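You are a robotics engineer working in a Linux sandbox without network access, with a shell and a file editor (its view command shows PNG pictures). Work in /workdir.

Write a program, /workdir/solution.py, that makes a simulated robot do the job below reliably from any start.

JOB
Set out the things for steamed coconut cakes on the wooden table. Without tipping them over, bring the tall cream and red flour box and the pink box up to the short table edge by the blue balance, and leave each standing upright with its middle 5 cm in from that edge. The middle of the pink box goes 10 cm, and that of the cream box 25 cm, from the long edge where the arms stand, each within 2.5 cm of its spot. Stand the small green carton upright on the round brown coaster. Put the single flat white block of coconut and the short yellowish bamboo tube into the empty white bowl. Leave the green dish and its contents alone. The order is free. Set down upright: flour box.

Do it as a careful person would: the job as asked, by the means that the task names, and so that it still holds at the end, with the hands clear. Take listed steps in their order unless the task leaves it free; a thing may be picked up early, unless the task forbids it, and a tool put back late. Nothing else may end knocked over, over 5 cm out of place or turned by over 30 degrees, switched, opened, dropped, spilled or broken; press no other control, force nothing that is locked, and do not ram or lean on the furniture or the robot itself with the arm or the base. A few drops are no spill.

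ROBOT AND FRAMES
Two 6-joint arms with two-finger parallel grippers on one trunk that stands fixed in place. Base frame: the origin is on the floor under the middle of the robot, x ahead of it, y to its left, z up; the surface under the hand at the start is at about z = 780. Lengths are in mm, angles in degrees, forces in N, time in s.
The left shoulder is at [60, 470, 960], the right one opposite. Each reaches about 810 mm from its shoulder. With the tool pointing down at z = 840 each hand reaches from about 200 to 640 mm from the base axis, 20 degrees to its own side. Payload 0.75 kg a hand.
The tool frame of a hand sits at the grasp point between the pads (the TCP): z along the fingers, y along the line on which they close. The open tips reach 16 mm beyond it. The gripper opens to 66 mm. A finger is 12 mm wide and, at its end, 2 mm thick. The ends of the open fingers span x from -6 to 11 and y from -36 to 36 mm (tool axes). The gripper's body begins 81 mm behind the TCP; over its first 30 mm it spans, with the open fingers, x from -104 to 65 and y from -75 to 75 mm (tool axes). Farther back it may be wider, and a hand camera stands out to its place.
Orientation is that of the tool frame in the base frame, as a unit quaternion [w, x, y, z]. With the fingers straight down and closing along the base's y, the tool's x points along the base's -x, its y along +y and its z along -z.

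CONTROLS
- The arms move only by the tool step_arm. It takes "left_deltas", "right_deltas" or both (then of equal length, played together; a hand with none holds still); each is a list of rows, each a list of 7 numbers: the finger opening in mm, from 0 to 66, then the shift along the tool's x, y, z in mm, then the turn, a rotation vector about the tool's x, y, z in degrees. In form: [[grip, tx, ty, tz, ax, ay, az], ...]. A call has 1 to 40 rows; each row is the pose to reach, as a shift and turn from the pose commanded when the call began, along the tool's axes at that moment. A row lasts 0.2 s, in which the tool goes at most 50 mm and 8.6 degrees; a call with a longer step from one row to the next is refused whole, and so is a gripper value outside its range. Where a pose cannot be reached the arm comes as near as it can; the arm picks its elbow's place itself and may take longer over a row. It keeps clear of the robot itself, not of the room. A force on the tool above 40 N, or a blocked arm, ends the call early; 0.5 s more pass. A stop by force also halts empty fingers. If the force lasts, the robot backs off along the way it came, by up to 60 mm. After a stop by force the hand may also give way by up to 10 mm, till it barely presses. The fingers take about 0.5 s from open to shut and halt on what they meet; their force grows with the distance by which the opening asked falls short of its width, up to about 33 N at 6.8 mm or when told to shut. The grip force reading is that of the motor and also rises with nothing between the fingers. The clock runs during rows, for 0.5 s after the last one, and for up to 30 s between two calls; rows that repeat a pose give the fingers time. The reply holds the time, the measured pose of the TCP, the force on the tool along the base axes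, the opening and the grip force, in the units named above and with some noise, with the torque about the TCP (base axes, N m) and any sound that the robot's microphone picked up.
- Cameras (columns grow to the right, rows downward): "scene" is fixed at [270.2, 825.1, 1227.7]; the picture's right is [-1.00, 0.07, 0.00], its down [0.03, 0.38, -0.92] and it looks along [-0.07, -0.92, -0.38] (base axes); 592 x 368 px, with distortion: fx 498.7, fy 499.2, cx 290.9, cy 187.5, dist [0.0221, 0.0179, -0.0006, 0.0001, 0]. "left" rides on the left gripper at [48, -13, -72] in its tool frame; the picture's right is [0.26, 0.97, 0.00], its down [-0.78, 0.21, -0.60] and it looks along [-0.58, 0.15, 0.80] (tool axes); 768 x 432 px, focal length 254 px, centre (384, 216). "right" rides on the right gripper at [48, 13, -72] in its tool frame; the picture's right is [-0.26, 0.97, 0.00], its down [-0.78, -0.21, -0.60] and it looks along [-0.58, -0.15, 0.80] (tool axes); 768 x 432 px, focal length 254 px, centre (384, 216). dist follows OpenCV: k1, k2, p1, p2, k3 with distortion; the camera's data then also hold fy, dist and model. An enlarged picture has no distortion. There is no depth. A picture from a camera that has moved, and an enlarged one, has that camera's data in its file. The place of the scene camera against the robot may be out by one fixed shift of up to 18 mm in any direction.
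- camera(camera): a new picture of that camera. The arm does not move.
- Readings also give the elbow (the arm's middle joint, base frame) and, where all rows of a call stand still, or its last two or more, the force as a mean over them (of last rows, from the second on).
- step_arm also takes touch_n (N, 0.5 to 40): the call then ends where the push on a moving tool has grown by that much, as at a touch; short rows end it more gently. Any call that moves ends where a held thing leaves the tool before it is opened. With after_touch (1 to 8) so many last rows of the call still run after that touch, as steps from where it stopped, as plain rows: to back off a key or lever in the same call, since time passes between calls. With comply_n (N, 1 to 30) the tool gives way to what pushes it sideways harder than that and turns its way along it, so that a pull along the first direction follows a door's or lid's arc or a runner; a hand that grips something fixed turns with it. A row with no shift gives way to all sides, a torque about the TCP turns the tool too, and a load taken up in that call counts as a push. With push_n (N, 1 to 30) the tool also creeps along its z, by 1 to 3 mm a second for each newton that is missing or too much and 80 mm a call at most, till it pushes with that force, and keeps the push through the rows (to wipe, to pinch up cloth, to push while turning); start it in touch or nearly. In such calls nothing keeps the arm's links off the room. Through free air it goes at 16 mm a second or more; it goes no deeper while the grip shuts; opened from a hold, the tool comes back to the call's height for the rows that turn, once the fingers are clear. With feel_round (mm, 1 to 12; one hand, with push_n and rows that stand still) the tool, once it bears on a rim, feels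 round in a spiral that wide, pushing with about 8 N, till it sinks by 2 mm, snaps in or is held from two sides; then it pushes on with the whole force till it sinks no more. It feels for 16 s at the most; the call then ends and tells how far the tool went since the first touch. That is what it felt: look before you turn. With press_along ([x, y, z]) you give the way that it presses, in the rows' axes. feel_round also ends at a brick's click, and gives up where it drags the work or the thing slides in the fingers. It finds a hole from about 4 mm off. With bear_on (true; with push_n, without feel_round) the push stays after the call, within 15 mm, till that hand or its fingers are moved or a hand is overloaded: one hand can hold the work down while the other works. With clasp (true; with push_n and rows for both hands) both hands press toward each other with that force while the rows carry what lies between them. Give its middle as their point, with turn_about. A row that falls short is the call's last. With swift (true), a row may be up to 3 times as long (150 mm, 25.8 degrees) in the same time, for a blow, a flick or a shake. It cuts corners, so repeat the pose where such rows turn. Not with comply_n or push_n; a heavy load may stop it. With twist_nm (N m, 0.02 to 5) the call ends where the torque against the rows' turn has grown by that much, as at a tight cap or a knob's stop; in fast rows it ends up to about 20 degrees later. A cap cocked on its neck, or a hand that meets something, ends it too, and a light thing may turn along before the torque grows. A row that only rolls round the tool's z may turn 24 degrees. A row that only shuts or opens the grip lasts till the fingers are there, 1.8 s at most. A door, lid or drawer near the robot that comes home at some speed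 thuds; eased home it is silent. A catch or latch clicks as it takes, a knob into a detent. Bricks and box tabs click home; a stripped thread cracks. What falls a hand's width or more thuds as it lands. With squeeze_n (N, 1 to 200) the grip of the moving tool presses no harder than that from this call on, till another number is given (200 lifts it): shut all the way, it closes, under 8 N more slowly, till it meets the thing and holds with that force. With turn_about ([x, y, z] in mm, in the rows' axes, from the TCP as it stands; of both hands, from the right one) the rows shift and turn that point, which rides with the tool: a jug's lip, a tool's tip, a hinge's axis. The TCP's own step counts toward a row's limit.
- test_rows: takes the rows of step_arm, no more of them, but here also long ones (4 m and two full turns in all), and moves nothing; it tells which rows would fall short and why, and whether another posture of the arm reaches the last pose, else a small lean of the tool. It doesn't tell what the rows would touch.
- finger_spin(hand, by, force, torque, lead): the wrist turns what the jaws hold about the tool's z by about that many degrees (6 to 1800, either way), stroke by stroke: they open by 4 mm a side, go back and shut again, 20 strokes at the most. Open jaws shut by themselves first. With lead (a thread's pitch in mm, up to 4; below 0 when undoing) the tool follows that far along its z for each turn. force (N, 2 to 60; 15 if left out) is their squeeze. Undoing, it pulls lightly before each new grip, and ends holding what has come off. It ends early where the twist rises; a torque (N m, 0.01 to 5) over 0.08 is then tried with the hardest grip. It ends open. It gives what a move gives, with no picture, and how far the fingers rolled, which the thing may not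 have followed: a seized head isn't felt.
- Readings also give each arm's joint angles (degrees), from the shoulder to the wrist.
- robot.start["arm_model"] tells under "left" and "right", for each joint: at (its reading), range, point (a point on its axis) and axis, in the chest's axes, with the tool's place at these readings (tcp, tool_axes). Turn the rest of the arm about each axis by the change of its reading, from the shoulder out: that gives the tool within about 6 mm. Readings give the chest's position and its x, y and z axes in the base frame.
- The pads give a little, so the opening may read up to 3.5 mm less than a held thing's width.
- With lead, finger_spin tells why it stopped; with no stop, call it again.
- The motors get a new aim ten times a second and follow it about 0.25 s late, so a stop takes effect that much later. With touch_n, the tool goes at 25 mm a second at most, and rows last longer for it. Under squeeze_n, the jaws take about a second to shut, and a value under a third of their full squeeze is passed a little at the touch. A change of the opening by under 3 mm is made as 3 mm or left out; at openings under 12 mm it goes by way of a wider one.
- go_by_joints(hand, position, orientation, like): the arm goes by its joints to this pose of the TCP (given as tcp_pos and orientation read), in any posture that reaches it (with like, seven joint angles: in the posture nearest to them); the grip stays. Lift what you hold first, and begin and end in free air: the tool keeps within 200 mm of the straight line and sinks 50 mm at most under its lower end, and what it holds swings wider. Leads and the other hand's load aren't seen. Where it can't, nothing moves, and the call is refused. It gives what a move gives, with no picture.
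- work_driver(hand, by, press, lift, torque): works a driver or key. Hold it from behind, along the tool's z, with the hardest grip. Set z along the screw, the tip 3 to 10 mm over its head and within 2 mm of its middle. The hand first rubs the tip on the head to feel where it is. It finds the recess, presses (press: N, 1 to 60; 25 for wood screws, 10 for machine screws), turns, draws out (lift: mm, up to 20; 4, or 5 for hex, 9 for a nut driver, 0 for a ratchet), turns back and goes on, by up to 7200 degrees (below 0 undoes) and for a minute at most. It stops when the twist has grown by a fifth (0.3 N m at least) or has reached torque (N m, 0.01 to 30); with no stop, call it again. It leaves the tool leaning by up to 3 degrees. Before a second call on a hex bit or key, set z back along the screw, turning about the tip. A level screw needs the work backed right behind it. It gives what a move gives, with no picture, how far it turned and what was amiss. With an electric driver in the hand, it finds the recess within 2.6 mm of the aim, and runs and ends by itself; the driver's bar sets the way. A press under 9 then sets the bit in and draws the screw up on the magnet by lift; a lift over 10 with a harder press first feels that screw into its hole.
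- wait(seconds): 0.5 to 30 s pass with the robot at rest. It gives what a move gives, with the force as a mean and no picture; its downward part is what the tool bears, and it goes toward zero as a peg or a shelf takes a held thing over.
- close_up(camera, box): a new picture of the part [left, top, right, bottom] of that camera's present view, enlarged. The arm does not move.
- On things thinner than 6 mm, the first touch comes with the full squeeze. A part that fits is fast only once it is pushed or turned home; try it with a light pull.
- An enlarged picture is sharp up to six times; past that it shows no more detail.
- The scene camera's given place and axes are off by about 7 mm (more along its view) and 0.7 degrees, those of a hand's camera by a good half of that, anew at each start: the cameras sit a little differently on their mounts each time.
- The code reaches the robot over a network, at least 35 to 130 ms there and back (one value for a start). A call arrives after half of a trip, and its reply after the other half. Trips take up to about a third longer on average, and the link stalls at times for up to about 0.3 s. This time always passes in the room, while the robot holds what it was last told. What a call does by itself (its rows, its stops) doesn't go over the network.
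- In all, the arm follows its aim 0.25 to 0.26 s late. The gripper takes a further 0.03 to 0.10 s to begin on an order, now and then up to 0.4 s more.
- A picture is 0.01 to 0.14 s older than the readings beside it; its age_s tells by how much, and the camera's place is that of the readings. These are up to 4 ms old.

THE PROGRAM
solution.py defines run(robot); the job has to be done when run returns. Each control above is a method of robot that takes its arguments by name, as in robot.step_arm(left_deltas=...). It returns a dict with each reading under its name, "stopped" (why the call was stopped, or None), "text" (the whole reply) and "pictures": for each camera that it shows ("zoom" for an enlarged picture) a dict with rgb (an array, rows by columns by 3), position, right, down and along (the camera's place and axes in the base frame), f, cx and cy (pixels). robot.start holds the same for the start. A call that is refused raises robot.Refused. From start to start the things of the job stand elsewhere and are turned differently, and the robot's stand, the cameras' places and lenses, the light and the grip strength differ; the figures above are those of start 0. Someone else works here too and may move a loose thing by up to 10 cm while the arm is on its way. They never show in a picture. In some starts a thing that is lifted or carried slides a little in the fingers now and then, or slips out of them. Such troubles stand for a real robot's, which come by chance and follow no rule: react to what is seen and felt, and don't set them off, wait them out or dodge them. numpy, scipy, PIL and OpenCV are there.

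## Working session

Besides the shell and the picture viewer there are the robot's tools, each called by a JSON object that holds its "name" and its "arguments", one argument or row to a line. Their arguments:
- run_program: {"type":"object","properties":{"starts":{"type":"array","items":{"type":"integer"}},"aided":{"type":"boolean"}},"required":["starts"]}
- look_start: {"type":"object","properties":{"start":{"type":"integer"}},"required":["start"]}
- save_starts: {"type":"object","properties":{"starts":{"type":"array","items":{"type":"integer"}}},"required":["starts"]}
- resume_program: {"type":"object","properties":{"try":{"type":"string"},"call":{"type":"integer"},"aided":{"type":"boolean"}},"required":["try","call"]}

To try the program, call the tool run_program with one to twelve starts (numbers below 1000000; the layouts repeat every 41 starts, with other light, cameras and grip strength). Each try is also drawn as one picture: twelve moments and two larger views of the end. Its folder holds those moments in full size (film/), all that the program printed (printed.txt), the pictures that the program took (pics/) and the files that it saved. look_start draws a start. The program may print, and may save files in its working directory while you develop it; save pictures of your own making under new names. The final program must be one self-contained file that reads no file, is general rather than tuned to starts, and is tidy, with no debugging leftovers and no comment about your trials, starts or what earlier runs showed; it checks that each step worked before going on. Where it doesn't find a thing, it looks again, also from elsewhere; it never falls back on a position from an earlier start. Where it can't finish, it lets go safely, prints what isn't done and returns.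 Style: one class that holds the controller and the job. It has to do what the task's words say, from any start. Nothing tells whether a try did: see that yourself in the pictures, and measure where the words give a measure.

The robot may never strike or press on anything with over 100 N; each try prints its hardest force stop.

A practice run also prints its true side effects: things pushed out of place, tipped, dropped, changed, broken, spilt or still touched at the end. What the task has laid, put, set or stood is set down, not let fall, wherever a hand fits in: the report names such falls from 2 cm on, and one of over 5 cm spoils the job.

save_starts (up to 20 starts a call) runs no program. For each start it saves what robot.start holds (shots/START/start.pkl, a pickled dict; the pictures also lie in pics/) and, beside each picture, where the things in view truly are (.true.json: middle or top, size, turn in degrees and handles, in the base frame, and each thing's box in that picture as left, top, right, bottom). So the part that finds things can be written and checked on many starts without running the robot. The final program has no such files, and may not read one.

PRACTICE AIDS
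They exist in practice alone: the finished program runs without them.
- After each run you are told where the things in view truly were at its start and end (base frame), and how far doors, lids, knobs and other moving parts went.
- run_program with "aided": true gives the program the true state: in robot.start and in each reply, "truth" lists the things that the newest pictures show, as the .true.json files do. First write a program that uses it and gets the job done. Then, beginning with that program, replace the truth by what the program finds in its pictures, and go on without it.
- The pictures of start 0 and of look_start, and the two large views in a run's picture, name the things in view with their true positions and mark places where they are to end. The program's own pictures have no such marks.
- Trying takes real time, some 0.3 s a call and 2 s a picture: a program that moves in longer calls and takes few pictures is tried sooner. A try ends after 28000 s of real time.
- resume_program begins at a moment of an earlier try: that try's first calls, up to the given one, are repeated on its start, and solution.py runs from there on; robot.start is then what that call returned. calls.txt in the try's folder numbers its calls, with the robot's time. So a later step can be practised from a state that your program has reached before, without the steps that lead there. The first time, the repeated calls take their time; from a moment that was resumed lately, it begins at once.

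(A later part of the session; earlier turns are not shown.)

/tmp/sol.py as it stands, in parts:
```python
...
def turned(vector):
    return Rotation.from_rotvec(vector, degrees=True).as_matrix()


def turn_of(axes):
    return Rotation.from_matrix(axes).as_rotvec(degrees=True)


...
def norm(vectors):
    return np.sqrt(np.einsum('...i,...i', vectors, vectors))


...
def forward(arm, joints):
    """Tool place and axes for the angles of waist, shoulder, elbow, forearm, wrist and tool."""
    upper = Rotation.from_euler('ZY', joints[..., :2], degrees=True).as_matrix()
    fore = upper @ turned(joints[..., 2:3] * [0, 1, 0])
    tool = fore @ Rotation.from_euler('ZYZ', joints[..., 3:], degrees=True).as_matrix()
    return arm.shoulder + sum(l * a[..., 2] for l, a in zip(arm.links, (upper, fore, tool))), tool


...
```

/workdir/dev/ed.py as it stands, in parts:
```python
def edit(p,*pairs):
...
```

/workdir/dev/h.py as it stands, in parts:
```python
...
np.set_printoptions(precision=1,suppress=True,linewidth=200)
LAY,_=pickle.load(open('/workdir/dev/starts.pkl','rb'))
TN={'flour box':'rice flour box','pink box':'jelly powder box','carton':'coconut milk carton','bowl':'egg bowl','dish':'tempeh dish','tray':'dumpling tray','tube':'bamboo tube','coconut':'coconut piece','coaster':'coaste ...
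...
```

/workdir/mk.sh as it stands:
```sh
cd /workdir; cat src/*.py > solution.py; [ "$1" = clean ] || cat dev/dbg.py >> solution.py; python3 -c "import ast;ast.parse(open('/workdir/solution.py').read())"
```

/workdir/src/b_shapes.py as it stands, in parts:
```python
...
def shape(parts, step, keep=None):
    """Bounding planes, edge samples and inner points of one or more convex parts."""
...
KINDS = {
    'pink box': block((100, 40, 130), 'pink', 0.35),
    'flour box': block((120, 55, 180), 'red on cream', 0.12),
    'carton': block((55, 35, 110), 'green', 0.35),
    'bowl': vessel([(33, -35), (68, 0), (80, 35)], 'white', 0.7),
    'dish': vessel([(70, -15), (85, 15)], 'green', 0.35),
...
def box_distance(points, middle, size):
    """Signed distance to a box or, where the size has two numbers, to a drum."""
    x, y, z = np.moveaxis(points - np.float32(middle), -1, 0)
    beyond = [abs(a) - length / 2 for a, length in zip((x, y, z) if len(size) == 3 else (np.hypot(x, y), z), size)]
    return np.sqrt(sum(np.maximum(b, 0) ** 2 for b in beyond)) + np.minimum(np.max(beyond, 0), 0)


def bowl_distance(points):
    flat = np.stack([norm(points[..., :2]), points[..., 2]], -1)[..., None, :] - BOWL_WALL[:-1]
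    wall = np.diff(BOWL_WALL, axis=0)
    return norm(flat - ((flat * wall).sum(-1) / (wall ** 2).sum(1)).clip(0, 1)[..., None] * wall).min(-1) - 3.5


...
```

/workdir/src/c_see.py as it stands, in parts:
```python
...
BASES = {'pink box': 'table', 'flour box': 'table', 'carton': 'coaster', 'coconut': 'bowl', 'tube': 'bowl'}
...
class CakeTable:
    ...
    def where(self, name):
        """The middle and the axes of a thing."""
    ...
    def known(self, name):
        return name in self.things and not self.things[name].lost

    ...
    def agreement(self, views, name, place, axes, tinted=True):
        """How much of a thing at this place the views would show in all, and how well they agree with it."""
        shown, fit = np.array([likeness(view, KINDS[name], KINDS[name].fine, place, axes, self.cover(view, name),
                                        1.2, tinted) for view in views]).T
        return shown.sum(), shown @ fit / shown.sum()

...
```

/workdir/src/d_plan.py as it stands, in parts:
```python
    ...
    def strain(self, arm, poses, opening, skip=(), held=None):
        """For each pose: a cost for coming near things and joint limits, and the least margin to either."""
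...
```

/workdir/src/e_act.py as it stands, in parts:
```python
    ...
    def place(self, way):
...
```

```bash
cd /workdir && cat src/d_plan.py
```

```text
    # ------------------------------------------------------------ planning

    def clearance(self, points, skip=()):
        """Distance from points to the robot's base and to all things but the table's top."""
        points = points.astype(np.float32)
        low, high = points.reshape(-1, 3).min(0) - 60, points.reshape(-1, 3).max(0) + 60
        distance = box_distance(points, *ROBOT_ROOM)
        for name in self.things.keys() - set(skip):
            place, axes = self.where(name)
            sunk = name == 'coconut' and self.things[name].in_bowl
            if name in FIXED or not sunk and norm(place - place.clip(low, high)) < norm(KINDS[name].size) / 2:
                local = ((points - place) @ axes).astype(np.float32)
                parts = [bowl_distance(local)] if name == 'bowl' else [box_distance(local, *p) for p in KINDS[name].room]
                distance = np.min([distance] + parts, 0)
        return distance

    def strain(self, arm, poses, opening, skip=(), held=None):
        """For each pose: a cost for coming near things and joint limits, and the least margin to either."""
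        joints, elbow, wrist = self.joints_for(arm, poses)
        _, lean, bend, roll, pitch, twist = joints.T
        reach = norm(wrist - arm.shoulder)
        limit = np.min([(600 - reach) / 2, (reach - 190) / 2, 79 - lean, 160 - bend, 130 - abs(roll), 125 - pitch,
                        pitch - 9, 168 - abs(twist), (poses[:, 1] * np.sign(arm.shoulder[1]) + 240) / 2], 0)
        fingers = [(FINGER_BALLS + [0, opening / 2, 0, 0]) * [1, side, 1, 1] for side in (-1, 1)]
        balls = np.vstack(fingers + [HAND_BALLS])
        place, axes = frames(poses)
        forearm = wrist[:, None] + (elbow - wrist)[:, None] * [[0.25], [0.5], [0.75]]
        points = np.concatenate([place[:, None] + balls[:, :3] @ axes.transpose(0, 2, 1), forearm], 1)
        above = points[..., 2] - TABLE_Z + 25 * (np.arange(points.shape[1]) < 2 * len(FINGER_BALLS))
        gap = (np.minimum(self.clearance(points, skip), above) - np.r_[balls[:, 3], 40, 40, 40]).min(1)
        if held:
            points = place[:, None] + held.points @ axes.transpose(0, 2, 1)
            gap = np.minimum(gap, np.minimum(self.clearance(points, skip), 4 * (points[..., 2] - TABLE_Z + 4)).min(1))
        margin = np.minimum(gap, limit)
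        return (np.maximum(0, 28 - gap) / 9) ** 2 + (np.maximum(0, 16 - limit) / 7) ** 2 + np.maximum(0, 5 - margin) * 4, margin

    def route(self, arm, start, goal, held=None):
        """The cost and the corners of a clear way, found by evolution. A held thing stays as low as it can."""
        skip, opening = ((held.name,), held.width) if held else ((), OPEN)
        lowest = min(start[2], goal[2])

        def along(paths, count):
            share = ((np.arange(count) + 0.5) / count)[:, None]
            return paths[:, :-1, None] + np.diff(paths, axis=1)[:, :, None] * share

        def costs(paths, count):
            poses = along(paths, count)
            cost, margin = (a.reshape(poses.shape[:-1]) for a in self.strain(arm, poses.reshape(-1, 5), opening, skip, held))
            cost = 1 + cost + (np.minimum(poses[..., 2] - lowest, 50) / 20 if held else 0)
            lengths = norm(np.diff(paths, axis=1) * [1, 1, 1, 1.5, 2]) + 5
            return (cost.mean(2) * lengths).sum(1) + 60 * np.maximum(0, needed - margin.min((1, 2))), margin.min((1, 2))

        needed = min(6, self.strain(arm, np.array([start, goal]), opening, skip, held)[1].min() - 1.5)
        straight = np.array([[start, goal]])
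        cost, margin = costs(straight, 30)
        if cost[0] < 1.25 * (norm((goal - start) * [1, 1, 1, 1.5, 2]) + 5):
            return cost[0], straight[0]
        shares = np.c_[np.zeros(300), np.sort(self.random.beta(0.6, 0.6, (300, 3))), np.ones(300)]
        paths = start + shares[..., None] * (goal - start)
        paths[:100, 1:4, 2] = self.random.uniform(lowest, max(start[2], goal[2], 1000) + 130, (100, 1))
        paths[100:200, 1:4, 2] = lowest
        kept, kept_cost = paths[:0], np.zeros(0)
        for size in 110 * 0.82 ** np.arange(14):
            noise = self.random.normal(size=(len(paths), 4, 5)) * [1, 1, 0.3, 0.25, 0.1 * (not held)]
            noise *= size * self.random.random((len(paths), 4, 1)) ** 2
            paths[:, 1:4] += noise[:, :3] + noise[:, 3:]
            paths[:, 1:4, 2] = np.maximum(paths[:, 1:4, 2], lowest)
            kept, kept_cost = np.r_[kept, paths], np.r_[kept_cost, costs(paths, 8)[0]]
            best = np.argsort(kept_cost)[:10]
            kept, kept_cost = kept[best], kept_cost[best]
            paths = np.repeat(kept, 7, 0)
        kept = np.r_[kept, [np.linspace(start, goal, 5)]]
        cost, margin = costs(kept, 30)
        best = np.argmin(cost + 1e5 * (margin < needed))
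        return (cost[best] if margin[best] >= needed else np.inf), kept[best]

    @staticmethod
    def backed(poses, distance):
        """These poses, drawn back along the fingers."""
        place, axes = frames(poses)
        return np.concatenate([place - axes[..., 2] * np.asarray(distance)[..., None], poses[..., 3:]], -1)

    @staticmethod
    def grasps(name, place, axes):
        """Poses that pinch a thing above its middle, with its width, the way in from its top, and a cost."""
        size, half = KINDS[name].size, half_height(name, axes)
        if looks_round(name, axes):
            sides = [(heading, size[0]) for heading in range(0, 360, 15)]
        else:
            sides = [(np.degrees(np.arctan2(axes[1, k], axes[0, k])) + way, size[k])
                     for k in range(3) for way in (-90, 90) if abs(axes[2, k]) < 0.3 and size[k] < 61]
        rows = []
        for (heading, width), tilt, (depth, short) in itertools.product(sides, range(-40, 56, 5), PINCHES):
            depth = min(depth, 0.6 * half) if half > 25 else 2 * half - 12.5
            point = place + turned(UP * heading) @ (-short * np.sign(tilt), 0, half - depth)
            rows.append((*point, heading, tilt, width, (depth + 17) / np.cos(np.radians(tilt)),
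                         (tilt / 25) ** 2 + (max(0, width - 45) / 5) ** 2 + (36 - depth) / 10 + 0.7 * short))
        rows = np.array(rows).reshape(-1, 8)
        rows[:, :5] = CakeTable.backed(rows[:, :5], 8)
        tool, tool_axes = frames(rows[:, :5])
        balls = (tool[:, None] + HAND_BALLS[:, :3] @ tool_axes.transpose(0, 2, 1) - place) @ axes
        rows = rows[(box_distance(balls, (0, 0, 0), size) - HAND_BALLS[:, 3]).min(1) > 6]
        return rows[:, :5], rows[:, 5], rows[:, 6], rows[:, 7]

    def pose_costs(self, arm, poses, ways_in, opening, skip, leeway=0):
        """Costs of coming in to these poses and lifting there. Unwinds their headings to suit the arm."""
        radial = np.degrees(np.arctan2(*(poses[:, 1::-1] - arm.shoulder[1::-1]).T))
        poses[:, 3] = radial + wrapped(poses[:, 3] - radial)
        stages = [poses, poses + [0, 0, CARRY, 0, 0], self.backed(poses, ways_in), self.backed(poses, ways_in + 40)]
        cost, margin = (a.reshape(4, -1) for a in self.strain(arm, np.vstack(stages), opening, skip))
        return np.where(margin.min(0) > self.least_margin - leeway, cost.max(0) + ((poses[:, 3] - radial) / 80) ** 2, np.inf)

    def ways(self, name, start, spot, turns, skip=()):
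        """For each arm the cheapest grasps of a thing that also let it be set down at the spot, turned as allowed."""
        (place, axes), found, skip = start, [], (name, *skip)
        grasps, widths, ways_in, liking = self.grasps(name, place, axes)
        stood = righting(name, axes)
        points = skin(KINDS[name].size) @ (stood @ axes).T
        spot = np.r_[spot[:2], self.support(name, spot) + half_height(name, stood @ axes)]
        below = [base for base in ('coaster', 'bowl') if self.over_base(name, spot, base, 20)]
        room = np.array([self.clearance(spot + points @ turned(UP * turn).T, (*skip, *below)).min() for turn in turns])
        turns, room = np.array(turns)[room > 5], room[room > 5]
        if not len(grasps) or not len(turns):
            return []
        for arm in self.arms:
            poses = grasps.copy()
            cost = liking + self.pose_costs(arm, poses, ways_in, OPEN, skip)
            for tilt in np.unique(poses[:, 4]):
                cost[np.argsort(np.where(poses[:, 4] == tilt, cost, -1))[(poses[:, 4] != tilt).sum() + 3:]] = np.inf
            grasp, turn = grid(np.flatnonzero(np.isfinite(cost)), np.arange(len(turns))).T
            if len(grasp):
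                shifts = (turned(UP * turns[turn, None]) @ stood @ (poses[grasp, :3] - place)[..., None])[..., 0]
                tilts = poses[grasp, 4] - frames(poses[grasp])[1][..., 1] @ turn_of(stood)
                puts = np.c_[spot + shifts, poses[grasp, 3] + turns[turn], tilts]
                total = cost[grasp] + self.pose_costs(arm, puts, ways_in[grasp], widths.min() + 14, skip)
                total += (np.maximum(0, 25 - room[turn]) / 9) ** 2 + abs(puts[:, 3] - poses[grasp, 3]) / 100
                found += [Record(name=name, arm=arm, cost=total[i], grasp=poses[grasp[i]], put=puts[i], start=start,
                                 width=widths[grasp[i]], way_in=ways_in[grasp[i]], spot=spot)
                          for i in np.argsort(total)[:3] if np.isfinite(total[i])]
        return sorted(found, key=lambda way: way.cost)

    @staticmethod
    def hold(grip, place, axes):
        """A held thing in tool axes. The points on it reach lower for the tube, which passes over the bowl's rim."""
        points = skin(KINDS[grip.name].size) @ axes.T
        if grip.name == 'tube':
            points = np.r_[points, points + 8 * UP]
        return Record(name=grip.name, width=grip.width, place=place, axes=axes, points=place + points)

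    @staticmethod
    def in_hand(pose, place, axes):
        tool, tool_axes = frames(pose)
        return (place - tool) @ tool_axes, tool_axes.T @ axes

    @staticmethod
    def above(way, put):
        """Where the carry ends and the setting down begins."""
        return put + [0, 0, {'bowl': 76, 'coaster': CARRY + 6}.get(way.base, CARRY), 0, 0]

    def plan(self, name, spot, turns, base=None):
        """The best way to bring a thing to a spot, with a clear route, or None."""
        best = None
        for way in self.ways(name, self.where(name), spot, turns):
            if best and way.cost > best.cost - 3:
                break
            way.base = base
            way.cost += self.route(way.arm, way.grasp + [0, 0, CARRY, 0, 0], self.above(way, way.put),
                                   self.hold(way, *self.in_hand(way.grasp, *way.start)))[0] / 200
            if way.cost < (best.cost if best else np.inf):
                best = way
        return best

    def goal(self, name, axes):
        """Where the middle of a thing belongs, by which turns it may get there, and what it is put on or into."""
        spot, turns, axes = self.where(BASES[name])[0], np.arange(-180, 180, 15), righting(name, axes) @ axes
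        if name in BOX_SPOTS:
            spot[:2] += BOX_SPOTS[name]
            turns = np.array([0, 180]) - np.degrees(np.arctan2(axes[1, 0], axes[0, 0]))
        spot[2] = self.support(name, spot) + half_height(name, axes)
        return spot, turns, BASES[name]

    def free_spots(self, name, count):
        """Random spots on the table, nearest first, where a thing is out of the way of all others and of the goals."""
        place, axes = self.where(name)
        radius = norm((abs(axes) @ KINDS[name].size)[:2]) / 2
        spots = self.where('table')[0] + self.random.uniform((radius, radius, 0), (400, 750, 0), (1500, 3))
        free = self.clearance(spots[:, None] + np.outer((3, 30, 60), UP), (name,)).min(1) > radius + 20
        if 'bowl' in self.things:
            free &= norm((spots - self.where('bowl')[0])[:, :2]) > radius + 100
        for box in BOX_SPOTS:
            free &= box_distance(spots, self.where('table')[0] + [*BOX_SPOTS[box], 0], KINDS[box].size) > radius + 20
        spots = spots[free][:count]
        spots[:, 2] = TABLE_Z + half_height(name, axes)
        return spots[np.argsort(norm(spots - place))]

    def plan_detour(self, name, pending, blocked):
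        """A way to set a thing down elsewhere first: clear of those that it blocks, and where it can be taken anew."""
        start, options = self.where(name), []
        spots = [spot for spot in self.free_spots(name, 150)
                 if all(norm((spot - self.where(other)[0])[:2]) > 200 for other in blocked)]
        for spot in spots[:60:2]:
            turn = 0 if name in BOX_SPOTS else self.random.uniform(-90, 90)
            axes = turned(UP * turn) @ righting(name, start[1]) @ start[1]
            first = self.ways(name, start, spot, [turn, turn + 180])
            second = first and self.ways(name, (spot, axes), *self.goal(name, axes)[:2], skip=pending)
            if second:
                options.append((first[0].cost + second[0].cost + norm(spot - start[0]) / 100, spot, turn))
        for _, spot, turn in sorted(options, key=lambda option: option[0])[:4]:
            way = self.plan(name, spot, [turn, turn + 180])
            if way:
                self.detours[name] += 1
                return way
        return None

    def direct_move(self, pending):
        """The first easy move to a goal, or the cheapest one. What has been set aside waits for the rest."""
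        best = None
        for name in sorted(pending, key=self.detours.get):
            if best and (best.cost < 22 or self.detours[name] > self.detours[best.name]):
                break
            if name != 'tube' or 'coconut' not in pending:
                way = self.plan(name, *self.goal(name, self.where(name)[1]))
                if way and (not best or way.cost < best.cost):
                    best = way
        return best

    def roundabout_move(self, pending):
        """A detour for a thing that cannot go straight to its goal or that keeps another from it."""
        def possible(name, skip):
            start = self.where(name)
            return self.ways(name, start, *self.goal(name, start[1])[:2], skip=skip)

        stuck = [name for name in pending if not possible(name, ())]
        for name in BASES:
            if name in self.settled() and self.known(BASES[name]) and self.detours[name] < 3:
                blocked = [other for other in stuck if other != name and possible(other, (name,))]
                if blocked or name in stuck and not possible(name, pending):
                    way = self.plan_detour(name, pending, blocked)
                    if way:
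                        return way
        return None

    def choose(self, pending):
        """The next move: straight to a goal where that can be, else by way of a free spot."""
        for self.least_margin in MARGINS:
            way = self.direct_move(pending) or self.roundabout_move(pending)
            if way:
                return way
        return None
```

```bash
cd /workdir && cat src/e_act.py; cat dev/dbg.py; cat dev/ev.sh
```

```text
    # ------------------------------------------------------------ moving

    @staticmethod
    def lag(arm, joints):
        """How far the command has to lead each joint, going by the way in which that has last moved."""
        place, axes = forward(arm, joints)
        reach = norm((place - axes[:, 2] * arm.links[2] / 2 - arm.shoulder)[:2])
        return FRICTION * arm.drift + np.eye(6)[1] * reach * (SHOULDER_FRICTION * arm.drift[1] - SHOULDER_SAG)

    def drive(self, arm, poses):
        """A row for each pose. What the lag of the joints leaves unexplained is taken out in the next call."""
        last, commands = arm.joints, []
        for joints in self.joints_for(arm, np.atleast_2d(poses))[0]:
            arm.drift, last = np.clip(arm.drift + (joints - last) / 0.15, -1, 1), joints
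            commands.append(joints + self.lag(arm, joints) + arm.bias)
        self.send(arm, commands)
        arm.bias += 0.8 * (last - arm.joints)

    def send(self, arm, commands, **options):
        """Move through these commands to the joints, with more rows where a step would be too long."""
        commands = np.array([arm.command, *commands])
        places, axes = forward(arm, commands)
        lengths = np.maximum(norm(np.diff(places, axis=0)) / 46, norm(turn_of(axes[1:] @ axes[:-1].transpose(0, 2, 1))) / 8)
        places, axes = forward(arm, np.vstack([commands[:1]] + [np.linspace(one, two, int(length) + 2)[1:]
                                                                for one, two, length in zip(commands, commands[1:], lengths)]))
        rows = np.c_[np.full(len(places), arm.grip), (places - places[0]) @ axes[0], turn_of(axes[0].T @ axes)][1:]
        reply = self.robot.step_arm(**{arm.name + '_deltas': rows.tolist()}, **options)
        self.read(arm, reply)
        cut_short = reply['stopped'] or 'out of reach' in reply['text']
        arm.command = arm.joints if cut_short else commands[-1]
        if arm.held and not self.grips(arm, arm.held):
            raise RuntimeError(f'the {arm.held.name} has slipped out')
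        if cut_short:
            raise RuntimeError(f'the {arm.name} arm has stopped: {reply["stopped"] or "out of reach"}')

    @staticmethod
    def grips(arm, held):
        return bool(held) and arm.opening > held.width - 12

    @staticmethod
    def spaced(corners, step):
        """Poses along a path, at most a step in mm or a fifth of it in degrees apart."""
        moves = np.diff(corners, axis=0)
        marks = np.r_[0, np.cumsum(np.maximum(norm(moves[:, :3]), 5 * norm(moves[:, 3:])) + 1e-6)]
        stops = np.linspace(0, marks[-1], int(np.ceil(marks[-1] / step)) + 1)[1:]
        return np.array([np.interp(stops, marks, column) for column in np.transpose(corners)]).T

    def follow(self, arm, corners, step=30):
        poses = self.spaced([self.pose(arm), *corners], step)
        for part in np.array_split(poses, len(poses) // 25 + 1):
            self.drive(arm, part)

    def reach(self, arm, pose, step=15, tolerance=2.5):
        """Go straight to a pose and take out what is left of the lag."""
        for _ in range(3):
            self.follow(arm, [pose], step)
            miss = norm(self.pose(arm)[:3] - pose[:3])
            if miss < tolerance or miss > 22:
                break
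        if miss > 10:
            raise RuntimeError(f'the {arm.name} hand is held up')

    def set_grip(self, arm, opening, **options):
        arm.grip = opening
        self.send(arm, [arm.command] * 2, **options)

    def clear_route(self, arm, goal):
        cost, corners = self.route(arm, self.pose(arm), goal, arm.held)
        if not np.isfinite(cost):
            raise RuntimeError(f'there is no clear way for the {arm.name} hand')
        return corners

    def move(self, arm, goal):
        self.follow(arm, self.clear_route(arm, goal))

    def travel(self, arm, goal, watch):
        """Go by a clear route, with a look now and then. Tells whether all things stayed where they were."""
        step, count = (16, 5) if arm.held else (30, 6)
        poses = self.spaced(self.clear_route(arm, goal), step)
        for part in np.array_split(poses, int(np.ceil(len(poses) / count))):
            self.follow(arm, part, step + 2)
            if self.look(arm, watch):
                return False
        return True

    def make_way(self, working=None):
        """Send the hands that are not needed home."""
        for arm in self.arms:
            if arm is not working and norm(self.pose(arm) - arm.home) > 30:
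                self.move(arm, arm.home)

    # ------------------------------------------------------------ handling

    def grasp_now(self, way):
        """The planned grasp on the thing as it is estimated now."""
        (place, axes), (former, former_axes) = self.where(way.name), way.start
        turn = 0 if looks_round(way.name, axes) else wrapped(turn_of(axes @ former_axes.T)[2], 180)
        return np.r_[place + turned(UP * turn) @ (way.grasp[:3] - former), way.grasp[3] + turn, way.grasp[4]]

    def pick(self, way):
        arm, name = way.arm, way.name
        self.make_way(arm)
        steady = self.travel(arm, self.backed(way.grasp, way.way_in + 40), name)
        if steady:
            self.reach(arm, self.backed(self.grasp_now(way), way.way_in + 4), tolerance=5)
        if not steady or self.look(arm, name):
            raise RuntimeError('something has been moved')
        grasp = self.grasp_now(way)
        _, across, along = frames(grasp)[1].T
        for remaining in np.linspace(4, -2, 4) + way.way_in:
            miss = self.pose(arm) - grasp
            if abs(miss[:3] @ across) + abs(miss[3]) / 3 < min(2.5, (OPEN - way.width) / 5 + 0.5):
                break
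            self.drive(arm, self.backed(grasp, remaining))
        arm.way_out = way.way_in + 40
        for remaining in (way.way_in - 18, 0):
            self.follow(arm, [self.backed(grasp, remaining)], 8)
            if (grasp - self.pose(arm))[:3] @ along > remaining + 7:
                raise RuntimeError(f'a finger has landed on the {name}')
        if self.pose(arm)[2] > grasp[2] + 2:
            self.drive(arm, grasp)
        self.set_grip(arm, 0, squeeze_n=SQUEEZE[name])
        if arm.opening > way.width + 4:     # the tips may be dragging on the table
            self.drive(arm, grasp + [0, 0, 3, 0, 0])
            self.set_grip(arm, 0)
        if not -9 < arm.opening - way.width < 4:
            self.set_grip(arm, OPEN)
            raise RuntimeError(f'the fingers have missed the {name}')
        pose, (place, axes) = self.pose(arm), self.where(name)
        arm.held = self.hold(way, *self.in_hand(pose, place + across * ((pose[:3] - place) @ across),
                                                turned(UP * (pose[3] - grasp[3])) @ axes))

    def lift(self, arm):
        """Raise the held thing to its travelling height, if it hangs lower."""
        place, axes = self.where(arm.held.name)
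        missing = TABLE_Z + CARRY + half_height(arm.held.name, axes) - place[2]
        if missing > 6:
            self.reach(arm, self.pose(arm) + [0, 0, missing, 0, 0], 8, tolerance=6)

    def put_now(self, way):
        """The pose that sets the held thing level on its spot, as both are estimated now."""
        arm, held = way.arm, way.arm.held
        if way.base and not self.known(way.base):
            raise RuntimeError(f'the {way.base} is no longer at its place')
        tool_axes = frames(way.put)[1]
        swing = levelling(tool_axes @ held.axes) @ tool_axes[:, 1]
        changes = grid([0], [0], [0], [0] if way.base == 'table' else np.arange(-90, 91, 15), (-swing, -swing / 2, 0))
        puts = way.put + changes
        for put in puts:
            tool_axes = frames(put)[1]
            spot = self.goal(way.name, tool_axes @ held.axes)[0] if way.base else way.spot
            put[:3] = spot - tool_axes @ held.place
        costs = self.pose_costs(arm, puts, way.way_in, held.width + 14, (way.name,), leeway=6)
        costs += abs(changes[:, 3]) / 5 + abs(changes[:, 4] + swing)
        costs[self.strain(arm, puts, held.width, (way.name, way.base), held)[1] < -4] = np.inf
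        if not np.isfinite(costs.min()):
            raise RuntimeError(f'the {way.name} cannot be set down as planned')
        way.put = puts[costs.argmin()]
        return way.put

    def lower(self, arm, put):
        """Go down in small steps till the held thing bears on its support or slides up the pads, and ease off."""
        if self.pose(arm)[2] > put[2] + 30:
            self.follow(arm, [put + [0, 0, 24, 0, 0]], 12)
        stalls, unpressed = 0, (arm.command, arm.bias.copy())
        while stalls < 2 and self.pose(arm)[2] > put[2] - 10:
            height = self.pose(arm)[2]
            if not stalls:
                unpressed = arm.command, arm.bias.copy()
            self.drive(arm, np.r_[put[:2], height - 5, put[3:]])
            stalls = stalls + 1 + (height < put[2] + 3) if height - self.pose(arm)[2] < 2.4 else 0
        command, arm.bias = unpressed
        self.send(arm, [command])

    def let_go(self, arm):
        """Enter the held thing below the hand and open the fingers."""
        held, (place, axes) = arm.held, self.where(arm.held.name)
        axes = turned(levelling(axes)) @ axes
        arm.held = None
        self.enter(held.name, np.r_[place[:2], self.support(held.name, place) + half_height(held.name, axes)], axes)
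        arm.way_out += 35 * self.things[held.name].in_bowl
        if self.grips(arm, held):
            self.set_grip(arm, min(OPEN, held.width + 16))
        else:
            self.things[held.name].lost = self.things[held.name].fell = True

    def draw_back(self, arm, name):
        """Leave a thing along the fingers, or straight up where that is much the freer way."""
        pose, distances = self.pose(arm), np.linspace(0, arm.way_out, 5)[1:]
        paths = np.array([self.backed(np.tile(pose, (4, 1)), distances), pose + np.outer(distances, [0, 0, 1, 0, 0])])
        costs = self.strain(arm, paths.reshape(-1, 5), arm.opening, (name,))[0].reshape(2, -1).max(1)
        arm.way_out = 0
        self.follow(arm, [paths[np.argmin(costs + [0, 5]), -1]], 12)
        self.set_grip(arm, OPEN)

    def place(self, way):
        arm, name = way.arm, way.name
        for _ in range(10):
            self.lift(arm)
            if not self.look(arm) and self.travel(arm, self.above(way, self.put_now(way)), way.base):
                break
        else:
            raise RuntimeError('things keep moving')
        put = self.put_now(way)
        self.reach(arm, self.above(way, put), tolerance=4)
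        self.lower(arm, put)
        self.let_go(arm)
        self.placings[name] += bool(way.base)
        self.draw_back(arm, name)
        self.look(arm, name)
        if self.things[name].in_bowl:
            _, place, axes = self.search([arm.view], name, self.where(name)[1], nearby=True)
            self.things[name].lost = self.agreement([arm.view], name, place, axes, tinted=False)[1] < 0.45

    def put_aside(self, way):
        """Set the held thing down where it came from, or on a free spot close by."""
        arm, pose, place = way.arm, self.pose(way.arm), self.where(way.name)[0]
        spots = np.r_[[way.start[0]], self.free_spots(way.name, 80)]
        puts = pose + np.c_[spots - place, np.zeros((len(spots), 2))]
        best = np.argmin(self.strain(arm, puts, arm.held.width, (way.name,), arm.held)[0] + norm(spots - place) / 30)
        way.base, way.spot, way.put = None, spots[best], puts[best]
        self.place(way)

    def put_straight_down(self, arm):
        place, axes = self.where(arm.held.name)
        drop = place[2] - half_height(arm.held.name, axes) - self.support(arm.held.name, place)
        self.lower(arm, self.pose(arm) - [0, 0, drop, 0, 0])

    def attempt(self, step, *arguments):
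        try:
            step(*arguments)
            return True
        except (RuntimeError, self.robot.Refused) as trouble:
            print(f'Trouble: {trouble}.')
            return False

    def bring(self, way):
        """Carry out one move. Whatever happens, it ends with the hand empty and drawn back."""
        arm = way.arm
        if self.attempt(self.pick, way) and self.attempt(self.place, way):
            return
        if self.grips(arm, arm.held):
            self.attempt(self.put_aside, way)
        if self.grips(arm, arm.held):
            self.attempt(self.put_straight_down, arm)
        if arm.held:
            self.attempt(self.let_go, arm)
        if arm.way_out:
            self.attempt(self.draw_back, arm, way.name)
            self.look(arm, way.name)

    # ------------------------------------------------------------ the job

    def survey(self):
        views = []
        for arm in self.arms[::-1]:
            self.follow(arm, [arm.home])
        for arm in self.arms:
            for pose in SURVEY[arm.name]:
                self.follow(arm, [pose])
                views.append(self.snap(arm))
        self.map_table(views)
        for name in KINDS:
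            if name not in self.things:
                self.attempt(self.look_for, name, views)

    def trace(self, name):
        """Seek a thing that is not at its place. One that was let go over the bowl and is nowhere round it is inside."""
        over_bowl = name in self.things and (self.things[name].in_bowl
                                             or self.over_base(name, self.where(name)[0], 'bowl', 80))
        if not self.look_for(name):
            if over_bowl:
                self.enter(name, self.goal(name, np.eye(3))[0], np.eye(3))
            else:
                self.things.pop(name, None)

    def inspect(self):
        """Look at the things of the job once more, each from where it shows."""
        names, views = [name for name in ('pink box', 'flour box', 'carton', 'bowl') if self.known(name)], []
        for _ in range(3):
            places = np.array([self.where(name)[0] + UP * KINDS[name].size[2] / 2 for name in names])
            if names:
                view = self.look_at(places, np.ones(len(names)))
                names = [name for name in names if self.known(name) and self.agreement([view], name, *self.where(name))[0] < 0.4]

    def is_done(self, name):
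        if not (self.known(name) and self.known(BASES[name])):
            return False
        place, axes = self.where(name)
        if BASES[name] == 'bowl':
            return self.things[name].in_bowl
        allowed = min(10 + 4 * self.placings[name], 18) - 4 * (name == 'carton')
        return axes[2, 2] > 0.95 and norm((place - self.goal(name, axes)[0])[:2]) < allowed

    def undone(self):
        return [name for name in BASES if not self.is_done(name)]

    def set_out(self):
        """Move one thing after another, till a fresh look finds nothing left that can be done."""
        idle = 0
        for _ in range(30):
            for name in [name for name, thing in self.things.items() if thing.lost]:
                self.attempt(self.trace, name)
            way = self.choose([name for name in self.undone() if self.known(name) and self.known(BASES[name])])
            if way:
                self.bring(way)
                idle = 0
            elif idle > bool(self.undone()):
                return
            else:
                idle += 1
                self.attempt(self.inspect)
                for name in ('bowl', 'coaster', *BASES):
                    if name not in self.things:
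                        self.attempt(self.trace, name)

    def work(self):
        for _ in range(2):
            if self.attempt(self.survey) and self.known('table'):
                self.set_out()
                break
        self.attempt(self.make_way)
        print('Not in place: ' + ', '.join(self.undone()) + '.' if self.undone() else 'All is set out.')


def run(robot):
    CakeTable(robot).work()


# ================= development logging
import time as _time, traceback as _tb, pickle as _pickle
np.set_printoptions(precision=1, suppress=True, linewidth=200)
_TN={'flour box':'rice flour box','pink box':'jelly powder box','carton':'coconut milk carton','bowl':'egg bowl','dish':'tempeh dish','tray':'dumpling tray','tube':'bamboo tube','coconut':'coconut piece','coaster':'coaster'}
class _Spy:
    def __init__(s, r):
        s.r, s.start, s.Refused, s.clock, s.n, s.truth, s.last = r, r.start, r.Refused, 0, 0, {}, r.start
        s.f = open('log.txt', 'w'); s.tape = []; s.fresh = set()
    def log(s, *a):
        print(f'[{s.n} {s.clock:.0f}]', *a, file=s.f, flush=True)
    def __getattr__(s, k):
        def call(**kw):
            s.n += 1
            out = getattr(s.r, k)(**kw)
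            s.clock = out.get('clock', s.clock)
            s.tape.append((k, kw, {a: (b if a != 'pictures' else {c: {e: f for e, f in d.items() if e != 'rgb'} for c, d in b.items()}) for a, b in out.items()}))
            if k != 'camera': s.last = out
            if k == 'camera' and out.get('truth'):
                t = out['truth']; t = t.get('things', t) if isinstance(t, dict) else t
                s.fresh = set()
                for e in t:
                    if isinstance(e, dict) and 'centre' in e: s.truth[e['name']] = e; s.fresh.add(e['name'])
            if out.get('stopped'): s.log('STOP', out['stopped'])
            for line in out.get('text', '').split('\n'):
                if 'sound' in line.lower() or 'thud' in line: s.log('TEXT', line[:200])
            return out
        return call
class _Dbg(CakeTable):
    pics = 0
    def err(self, n):
        e = self.robot.truth.get(_TN.get(n))
        if not e or _TN[n] not in self.robot.fresh: return ''
        p, a = self.where(n)
        return f"err{p - e['centre']}" + ('' if KINDS[n].round else f"/{wrapped(np.degrees(np.arctan2(a[1, 0], a[0, 0])) - e['yaw'], 180):.0f}") + (f" TILT{e['tilt']}" if e.get('tilt') else '')
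    def draw(self, v):
        im = (cv2.cvtColor(v.lab, cv2.COLOR_Lab2BGR) * 255).astype(np.uint8)
        for n in self.things:
            l = outline(v, KINDS[n].fine, *self.where(n), self.cover(v, n)); h = edge_hits(v, l, 1.2 + .8 * l.scale)
            for u, w, k in zip(l.spots, l.weight, h):
                if w > 0: cv2.circle(im, tuple(np.rint(u).astype(int).tolist()), 1, (255, 255, 0) if k > .5 else (0, 0, 255), -1)
        cv2.putText(im, str(v.n), (5, 25), 0, .8, (0, 255, 255), 2)
        cv2.imwrite(f'o{v.n:03d}.jpg', im)
    def snap(self, arm):
        v = super().snap(arm); v.n = self.robot.n; return v
    def map_table(self, views):
        super().map_table(views)
        self.robot.fresh = set(self.robot.truth)
        for n in self.things: self.robot.log('  map', n, self.where(n)[0], self.err(n), np.round(self.agreement(views, n, *self.where(n)), 2).tolist())
        for v in views: self.draw(v)
    def look(self, arm, watch=None):
        out = super().look(arm, watch); v = arm.view; self.draw(v)
        fits = {n: self.agreement([v], n, *self.where(n), tinted=False) for n in self.things if n not in FIXED}
        held = arm.held and arm.held.name
        self.robot.log('  look', arm.name[0], self.pose(arm), 'res', arm.residual, '|', watch, self.err(watch) if watch in self.things else '',
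                       f'| held {self.err(held)} w{arm.opening:.1f}' if held else '', '|', ' '.join(f'{n[:4]}{s:.1f}:{f:.2f}' for n, (s, f) in fits.items() if s > .15 and (f < .7 or n == watch)), 'MOVED ' + str(out) if out else '')
        return out
    def recheck_hold(self, view):
        h = view.arm.held; super().recheck_hold(view); g = view.arm.held
        if g is not h: self.robot.log('  HOLD', h.name, g.place - h.place, turn_of(g.axes @ h.axes.T))
    def agreement(self, views, name, *a, **k):
        out = super().agreement(views, name, *a, **k)
        if name in self.things and self.things[name].in_bowl and _tb.extract_stack()[-2].name == 'place': self.robot.log('  inbowl', name, np.round(out, 2).tolist())
        return out
    def look_for(self, name, *a):
        self.robot.log('LOOKFOR', name); out = super().look_for(name, *a); self.robot.log('  ->', out, out and self.where(name)[0], out and self.err(name)); return out
    def pick(self, way):
        self.robot.log('PICK', way.name, way.arm.name, way.grasp, '->', way.put, way.base, f'w{way.width} c{way.cost:.0f}'); super().pick(way)
    def set_grip(self, arm, opening, **o):
        super().set_grip(arm, opening, **o); self.robot.log('  grip', opening, '->', arm.opening, self.robot.last[arm.name + '_gripper_force'], self.pose(arm))
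    def lower(self, arm, put):
        try: super().lower(arm, put)
        finally: self.robot.log('  lowered', self.pose(arm) - put, self.robot.last[arm.name + '_force'])
def run(robot):
    global print
    spy = _Spy(robot); import builtins; _pickle.dump(robot.start, open('start.pkl', 'wb'))
    def print(*a, **k):
        if 'file' in k: return builtins.print(*a, **k)
        spy.log('PRINT', *a); builtins.print(*a)
    try:
        c = _Dbg(spy); c.work()
        spy.log('END', {n: c.where(n)[0].round().tolist() for n in c.things}, f'cpu {_time.process_time():.0f}')
    except Exception:
        spy.log('CRASH', _tb.format_exc()); raise
    finally:
        _pickle.dump(spy.tape, open('tape.pkl', 'wb'))
for d in "$@"; do echo "${d#runs/}: $(grep -h -E 'HOLD|MOVED|LOOKFOR|STOP|PRINT T|PRINT N|CRASH|TEXT|PICK.* None |-> False' $d/log.txt | sed -E 's/^\[([0-9]+) [0-9]+\].*(HOLD [a-z ]+\[[^]]*\]|MOVED.*|LOOKFOR.*|STOP.{40}|PRINT.*|CRASH|TEXT.*|PICK [a-z]+|-> False).*/\1 \2/; s/ +/ /g' | tr '\n' ';' | cut -c1-600) $(grep -h inbowl $d/log.txt | sed -E 's/.*, ([0-9.]+)\]/\1/' | tr '\n' ' ')"; done
```

```bash
cd /workdir && cat dev/t_plan.py; nproc; (time python3 dev/t_plan.py) 2>&1 | tail -50
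```

```text
import sys; sys.path.insert(0,'dev')
from h import *
import builtins
S=load(sorted(glob.glob('src/*.py'))); S.camera_mount=lambda v,o:(v.eye,v.axes)
S.print=lambda *a:'All is' in a[0] or builtins.print('   ',*a)
class Fake(S.CakeTable):
    def survey(self):
        T=truth(self.st); x0,y0=T['table'][0][:2]; b=T['bowl'][0]
        for n,(p,y) in T.items(): self.enter(n,p,S.turned(S.UP*y*(not S.KINDS[n].round)))
        for a in self.arms: self.follow(a,[a.home])
    def look(self,arm,watch=None): self.looks+=1; arm.view=None; return []
    def send(self,arm,cmds,**k):
        P,R=S.forward(arm,np.r_[[arm.command],cmds]); assert len(cmds)<=34
        arm.command=cmds[-1]; arm.joints=cmds[-1]-self.lag(arm,cmds[-1])-arm.bias; self.t+=len(cmds)*.2+.5
        arm.opening=arm.grip or self.w
        if arm.held and arm.held.name in('pink box','flour box','carton'): self.top=max(self.top,P[:,2].max()-self.z0)
    def search(self,v,n,*a,**k): return 0,*self.where(n)
    def agreement(self,*a,**k): return 1,1
    def inspect(self): pass
    def trace(self,n): pass
    def look_for(self,*a): return False
    def lower(self,arm,put): self.drive(arm,self.spaced([self.pose(arm),put],10))
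    def pick(self,way):
        self.w=way.width; self.top=0; self.z0=way.grasp[2]; super().pick(way)
    def place(self,way):
        super().place(way); m=min(self.strain(way.arm,np.array([way.put]),way.width+14,(way.name,))[1])
        self.log+=f' | {way.name[:4]}{"" if way.base else "*"} {way.arm.name[0]} t{way.grasp[4]:.0f} c{way.cost:.0f}'+(' wide' if way.width>50 and way.name=='carton' else '')+(f' h{self.top:.0f}' if self.top>35 else '')+(f' m{m:.0f}' if m<8 else '')
def one(st):
    t0=time.time(); c=Fake(S.Record(start=pickle.load(open(f'shots/{st}/start.pkl','rb')))); c.st=st; c.log=''; c.t=c.looks=0
    c.work(); print(st,f'{time.time()-t0:.0f}s sim{c.t:.0f} L{c.looks}',c.log,[n for n in S.BASES if not c.is_done(n)] or '',flush=True)
if __name__=='__main__':
    from multiprocessing import Pool
    Pool(2).map(one,[int(a) for a in sys.argv[1:]] or range(41),1)
2
1 14s sim91 L34  | pink r t10 c0 | flou r t0 c4 h37 | cart r t15 c2 h41 | coco r t-10 c20 m5 | tube r t5 c5 
0 14s sim102 L39  | pink r t-5 c2 h39 | flou r t25 c6 h43 | cart r t0 c2 h44 | coco l t-5 c11 | tube l t5 c6 
3 13s sim108 L42  | pink r t0 c0 | flou r t15 c5 h43 | cart r t50 c9 h52 | coco l t5 c11 | tube l t10 c5 
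2 14s sim99 L38  | pink r t0 c0 | flou r t5 c4 h43 | cart r t5 c14 wide h48 | coco r t15 c11 | tube r t10 c5 
4 14s sim99 L39  | pink r t0 c0 | flou r t0 c5 h41 | cart r t0 c5 h45 | coco r t5 c10 | tube r t10 c5 
5 17s sim116 L45  | pink r t15 c1 | flou r t0 c5 | cart r t0 c2 h41 | coco l t-20 c21 | tube r t10 c6 
6 14s sim106 L41  | pink r t5 c2 h36 | flou r t0 c4 h38 | cart r t15 c4 h42 | coco l t-10 c12 | tube l t10 c6 
7 12s sim100 L38  | pink r t0 c1 | flou r t10 c5 h42 | cart r t35 c5 h51 | coco l t0 c10 | tube l t5 c5 
8 18s sim103 L41  | pink r t15 c1 | flou r t5 c5 h44 | cart r t45 c8 h43 | coco r t15 c20 m4 | tube r t0 c6 
9 21s sim95 L35  | pink r t10 c3 | flou r t0 c4 h35 | cart r t0 c4 h46 | coco r t15 c14 | tube r t15 c6 
10 15s sim104 L39  | pink r t0 c1 | flou r t5 c5 h43 | cart r t10 c2 h47 | coco l t0 c11 | tube l t15 c6 
11 14s sim105 L40  | pink r t15 c1 | flou r t5 c5 h40 | cart r t35 c5 h43 | coco l t15 c11 | tube l t20 c7 
13 13s sim100 L37  | pink r t0 c1 | flou r t0 c4 h41 | cart r t20 c7 wide h50 | coco l t10 c10 | tube l t10 c6 
12 20s sim117 L45  | pink r t0 c1 h35 | flou r t0 c5 h41 | cart r t55 c19 wide h45 | coco l t15 c16 | tube r t15 c6 
15 16s sim109 L42  | pink r t0 c0 | flou r t20 c5 h42 | coco l t15 c11 | tube l t15 c8 | cart r t40 c23 wide h45 
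14 20s sim101 L38  | pink r t15 c1 | flou r t0 c5 h42 | cart r t15 c6 wide h50 | coco l t15 c11 | tube l t20 c6 
16 21s sim104 L39  | pink r t0 c1 | flou r t20 c6 h41 | cart r t35 c8 wide h47 | coco l t-10 c10 | tube l t10 c6 
17 23s sim102 L38  | pink r t0 c1 | flou r t5 c5 h43 | cart r t30 c4 h43 | coco l t10 c12 | tube l t10 c5 
18 16s sim106 L42  | pink r t0 c1 | flou r t15 c6 h43 | cart l t40 c6 h50 | coco l t5 c10 | tube l t-5 c5 
19 15s sim101 L38  | pink r t25 c5 | flou r t0 c5 h37 | cart l t25 c3 h52 | coco l t0 c9 | tube l t10 c6 
21 16s sim101 L37  | pink r t0 c1 | flou r t10 c5 h44 | cart r t50 c10 h50 | coco l t-5 c11 | tube l t-5 c6 
20 21s sim108 L44  | pink r t25 c1 | flou r t0 c4 h44 | cart r t0 c20 h67 | coco r t10 c20 m5 | tube r t10 c6 
22 15s sim113 L44  | pink r t30 c4 h39 | flou r t30 c7 h48 | cart r t30 c3 h50 | coco l t0 c11 | tube l t10 c6 
23 14s sim103 L37  | pink r t0 c1 | flou r t5 c5 h41 | cart r t45 c10 wide h52 | coco l t0 c9 | tube l t0 c5 
24 16s sim103 L40  | pink r t0 c1 | flou r t0 c5 h40 | cart r t40 c5 h49 | coco l t10 c16 | tube l t5 c6 
25 16s sim106 L41  | pink r t0 c2 h39 | flou r t10 c5 h42 | cart l t35 c8 wide h54 | coco l t10 c11 | tube l t0 c5 
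27 16s sim106 L41  | pink r t0 c1 | flou r t30 c8 h47 | cart l t25 c3 h47 | coco l t0 c12 | tube l t0 c5 
26 23s sim91 L32  | pink r t15 c4 | flou r t0 c4 | cart r t-10 c3 h40 | coco r t5 c35 m5 | tube r t0 c5 
28 16s sim105 L41  | pink r t20 c2 | flou r t15 c5 h39 | cart l t45 c7 h47 | coco l t10 c10 | tube l t0 c5 
29 14s sim106 L41  | pink r t0 c2 h37 | flou r t0 c5 h38 | cart l t45 c6 h52 | coco l t0 c10 | tube l t-5 c5 
31 14s sim106 L40  | pink r t10 c1 | flou r t0 c4 h40 | cart r t45 c8 h56 | coco l t15 c21 m4 | tube l t10 c6 
30 20s sim107 L42  | pink r t0 c1 | flou r t35 c8 h41 | cart r t40 c12 wide h45 | coco l t10 c15 | tube l t5 c6 
33 15s sim105 L37  | pink r t0 c1 | flou r t0 c4 h42 | cart r t15 c4 h47 | coco l t20 c26 m2 | tube r t20 c6 
32 20s sim101 L38  | pink r t5 c1 | flou r t0 c4 h37 | cart r t45 c11 wide h51 | coco l t5 c10 | tube l t10 c5 
35 21s sim101 L38  | pink r t0 c1 | flou r t5 c5 h40 | cart r t30 c7 wide h44 | coco l t10 c10 | tube l t15 c6 
34 28s sim148 L59  | pink r t10 c1 | flou r t0 c4 h38 | coco l t15 c17 | tube l t10 c6 | flou* r t0 c6 h35 | cart r t40 c26 wide h44 | flou r t0 c6 
36 16s sim98 L36  | pink r t10 c1 | flou r t0 c4 h39 | cart r t5 c2 h44 | coco l t0 c10 | tube l t5 c5 
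37 16s sim104 L39  | pink r t10 c2 h36 | flou r t0 c4 h38 | cart r t40 c6 h53 | coco l t0 c10 | tube l t5 c6 
38 15s sim106 L41  | pink r t10 c1 | flou r t25 c6 h40 | cart r t25 c3 h50 | coco l t0 c11 | tube l t0 c5 
39 21s sim99 L35  | pink r t15 c2 | flou r t0 c5 | cart r t30 c4 h48 | coco l t5 c9 | tube l t5 c5 
40 22s sim107 L41  | pink r t10 c1 | flou r t0 c4 h37 | cart r t45 c11 wide h47 | coco l t10 c13 | tube l t10 c6 

real	5m55.734s
user	11m6.003s
sys	0m15.884s
```

```bash
cd /workdir && awk 'length>120 {print FILENAME":"FNR": "length": "$0}' src/*.py; cat dev/ed.py; python3 -m pyflakes --version 2>&1 | head -1
```

```text
src/b_shapes.py:70: 122: POSTURES = [np.eye(3), turned([0, 90, 0]), turned([0, 0, 90]) @ turned([90, 0, 0])]   # standing, and lying on either side
src/c_see.py:18: 122: MARGINS = 2, -3                                                   # round the hand's generous model, as a rule and at need
src/c_see.py:117: 121:         return BASES.get(name) == base and base in self.things and norm((places - self.where(base)[0])[..., :2]) < radius
src/d_plan.py:14: 121:                 parts = [bowl_distance(local)] if name == 'bowl' else [box_distance(local, *p) for p in KINDS[name].room]
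src/d_plan.py:36: 128:         return (np.maximum(0, 28 - gap) / 9) ** 2 + (np.maximum(0, 16 - limit) / 7) ** 2 + np.maximum(0, 5 - margin) * 4, margin
src/d_plan.py:49: 125:             cost, margin = (a.reshape(poses.shape[:-1]) for a in self.strain(arm, poses.reshape(-1, 5), opening, skip, held))
src/d_plan.py:112: 125:         return np.where(margin.min(0) > self.least_margin - leeway, cost.max(0) + ((poses[:, 3] - radial) / 80) ** 2, np.inf)
src/e_act.py:24: 124:         lengths = np.maximum(norm(np.diff(places, axis=0)) / 46, norm(turn_of(axes[1:] @ axes[:-1].transpose(0, 2, 1))) / 8)
src/e_act.py:26: 127:                                                                 for one, two, length in zip(commands, commands[1:], lengths)]))
src/e_act.py:269: 121:         """Seek a thing that is not at its place. One that was let go over the bowl and is nowhere round it is inside."""
src/e_act.py:285: 129:                 names = [name for name in names if self.known(name) and self.agreement([view], name, *self.where(name))[0] < 0.4]
def edit(p,*pairs):
    p='/workdir/'+p; s=open(p).read()
    for a,b in pairs:
        if isinstance(a,tuple):
            i=s.index(a[0]); j=s.index(a[1],i) if a[1] else len(s); s=s[:i]+b+s[j:]
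        else:
            assert s.count(a)==1,(p,a,s.count(a)); s=s.replace(a,b)
    open(p,'w').write(s)
python3.13: No module named pyflakes
```

```bash
cd /workdir && cp -r src /tmp/src_before_tidy && cat > /tmp/e7.py <<'EOF'
import sys; sys.path.insert(0,'/workdir/dev'); from ed import edit
edit('src/b_shapes.py',
("POSTURES = [np.eye(3), turned([0, 90, 0]), turned([0, 0, 90]) @ turned([90, 0, 0])]   # standing, and lying on either side",
 "POSTURES = [np.eye(3), turned([0, 90, 0]), turned([0, 0, 90]) @ turned([90, 0, 0])]   # standing; lying on either side"))
edit('src/c_see.py',
("# round the hand's generous model, as a rule and at need","# round the hand's model, as a rule and at need"),
("""        return BASES.get(name) == base and base in self.things and norm((places - self.where(base)[0])[..., :2]) < radius
""","""        belongs = BASES.get(name) == base and base in self.things
        return belongs and norm((places - self.where(base)[0])[..., :2]) < radius
"""))
edit('src/d_plan.py',
("""                parts = [bowl_distance(local)] if name == 'bowl' else [box_distance(local, *p) for p in KINDS[name].room]
                distance = np.min([distance] + parts, 0)
""","""                parts = [box_distance(local, *part) for part in KINDS[name].room if name != 'bowl']
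                distance = np.min([distance] + (parts or [bowl_distance(local)]), 0)
"""),
("""        return (np.maximum(0, 28 - gap) / 9) ** 2 + (np.maximum(0, 16 - limit) / 7) ** 2 + np.maximum(0, 5 - margin) * 4, margin
""","""        cost = (np.maximum(0, 28 - gap) / 9) ** 2 + (np.maximum(0, 16 - limit) / 7) ** 2
        return cost + 4 * np.maximum(0, 5 - margin), margin
"""),
("""            cost, margin = (a.reshape(poses.shape[:-1]) for a in self.strain(arm, poses.reshape(-1, 5), opening, skip, held))
""","""            strain = self.strain(arm, poses.reshape(-1, 5), opening, skip, held)
            cost, margin = np.reshape(strain, (2, *poses.shape[:-1]))
"""),
("""        cost, margin = (a.reshape(4, -1) for a in self.strain(arm, np.vstack(stages), opening, skip))
        return np.where(margin.min(0) > self.least_margin - leeway, cost.max(0) + ((poses[:, 3] - radial) / 80) ** 2, np.inf)
""","""        cost, margin = np.reshape(self.strain(arm, np.vstack(stages), opening, skip), (2, len(stages), -1))
        cost = cost.max(0) + ((poses[:, 3] - radial) / 80) ** 2
        return np.where(margin.min(0) > self.least_margin - leeway, cost, np.inf)
"""))
edit('src/e_act.py',
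(("        lengths = np.maximum(norm(np.diff(places, axis=0)) / 46","        rows = np.c_["),
"""        turns = turn_of(axes[1:] @ axes[:-1].transpose(0, 2, 1))
        counts = np.maximum(norm(np.diff(places, axis=0)) / 46, norm(turns) / 8).astype(int) + 1
        steps = [np.linspace(one, two, count + 1)[1:] for one, two, count in zip(commands, commands[1:], counts)]
        places, axes = forward(arm, np.vstack([commands[:1], *steps]))
"""),
("Seek a thing that is not at its place. One that was let go over the bowl and is nowhere round it is inside.",
 "Seek a thing that is not at its place. One let go over the bowl that is nowhere round it is inside."),
("""                names = [name for name in names if self.known(name) and self.agreement([view], name, *self.where(name))[0] < 0.4]
""","""                names = [name for name in names
                         if self.known(name) and self.agreement([view], name, *self.where(name))[0] < 0.4]
"""))
EOF
python3 /tmp/e7.py && awk 'length>120 {print FILENAME":"FNR": "length": "$0}' src/*.py; sh mk.sh && python3 dev/t_plan.py 0 5
```

```text
0 16s sim102 L39  | pink r t-5 c2 h39 | flou r t25 c6 h43 | cart r t0 c2 h44 | coco l t-5 c11 | tube l t5 c6 
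5 21s sim116 L45  | pink r t15 c1 | flou r t0 c5 | cart r t0 c2 h41 | coco l t-20 c21 | tube r t10 c6 
```

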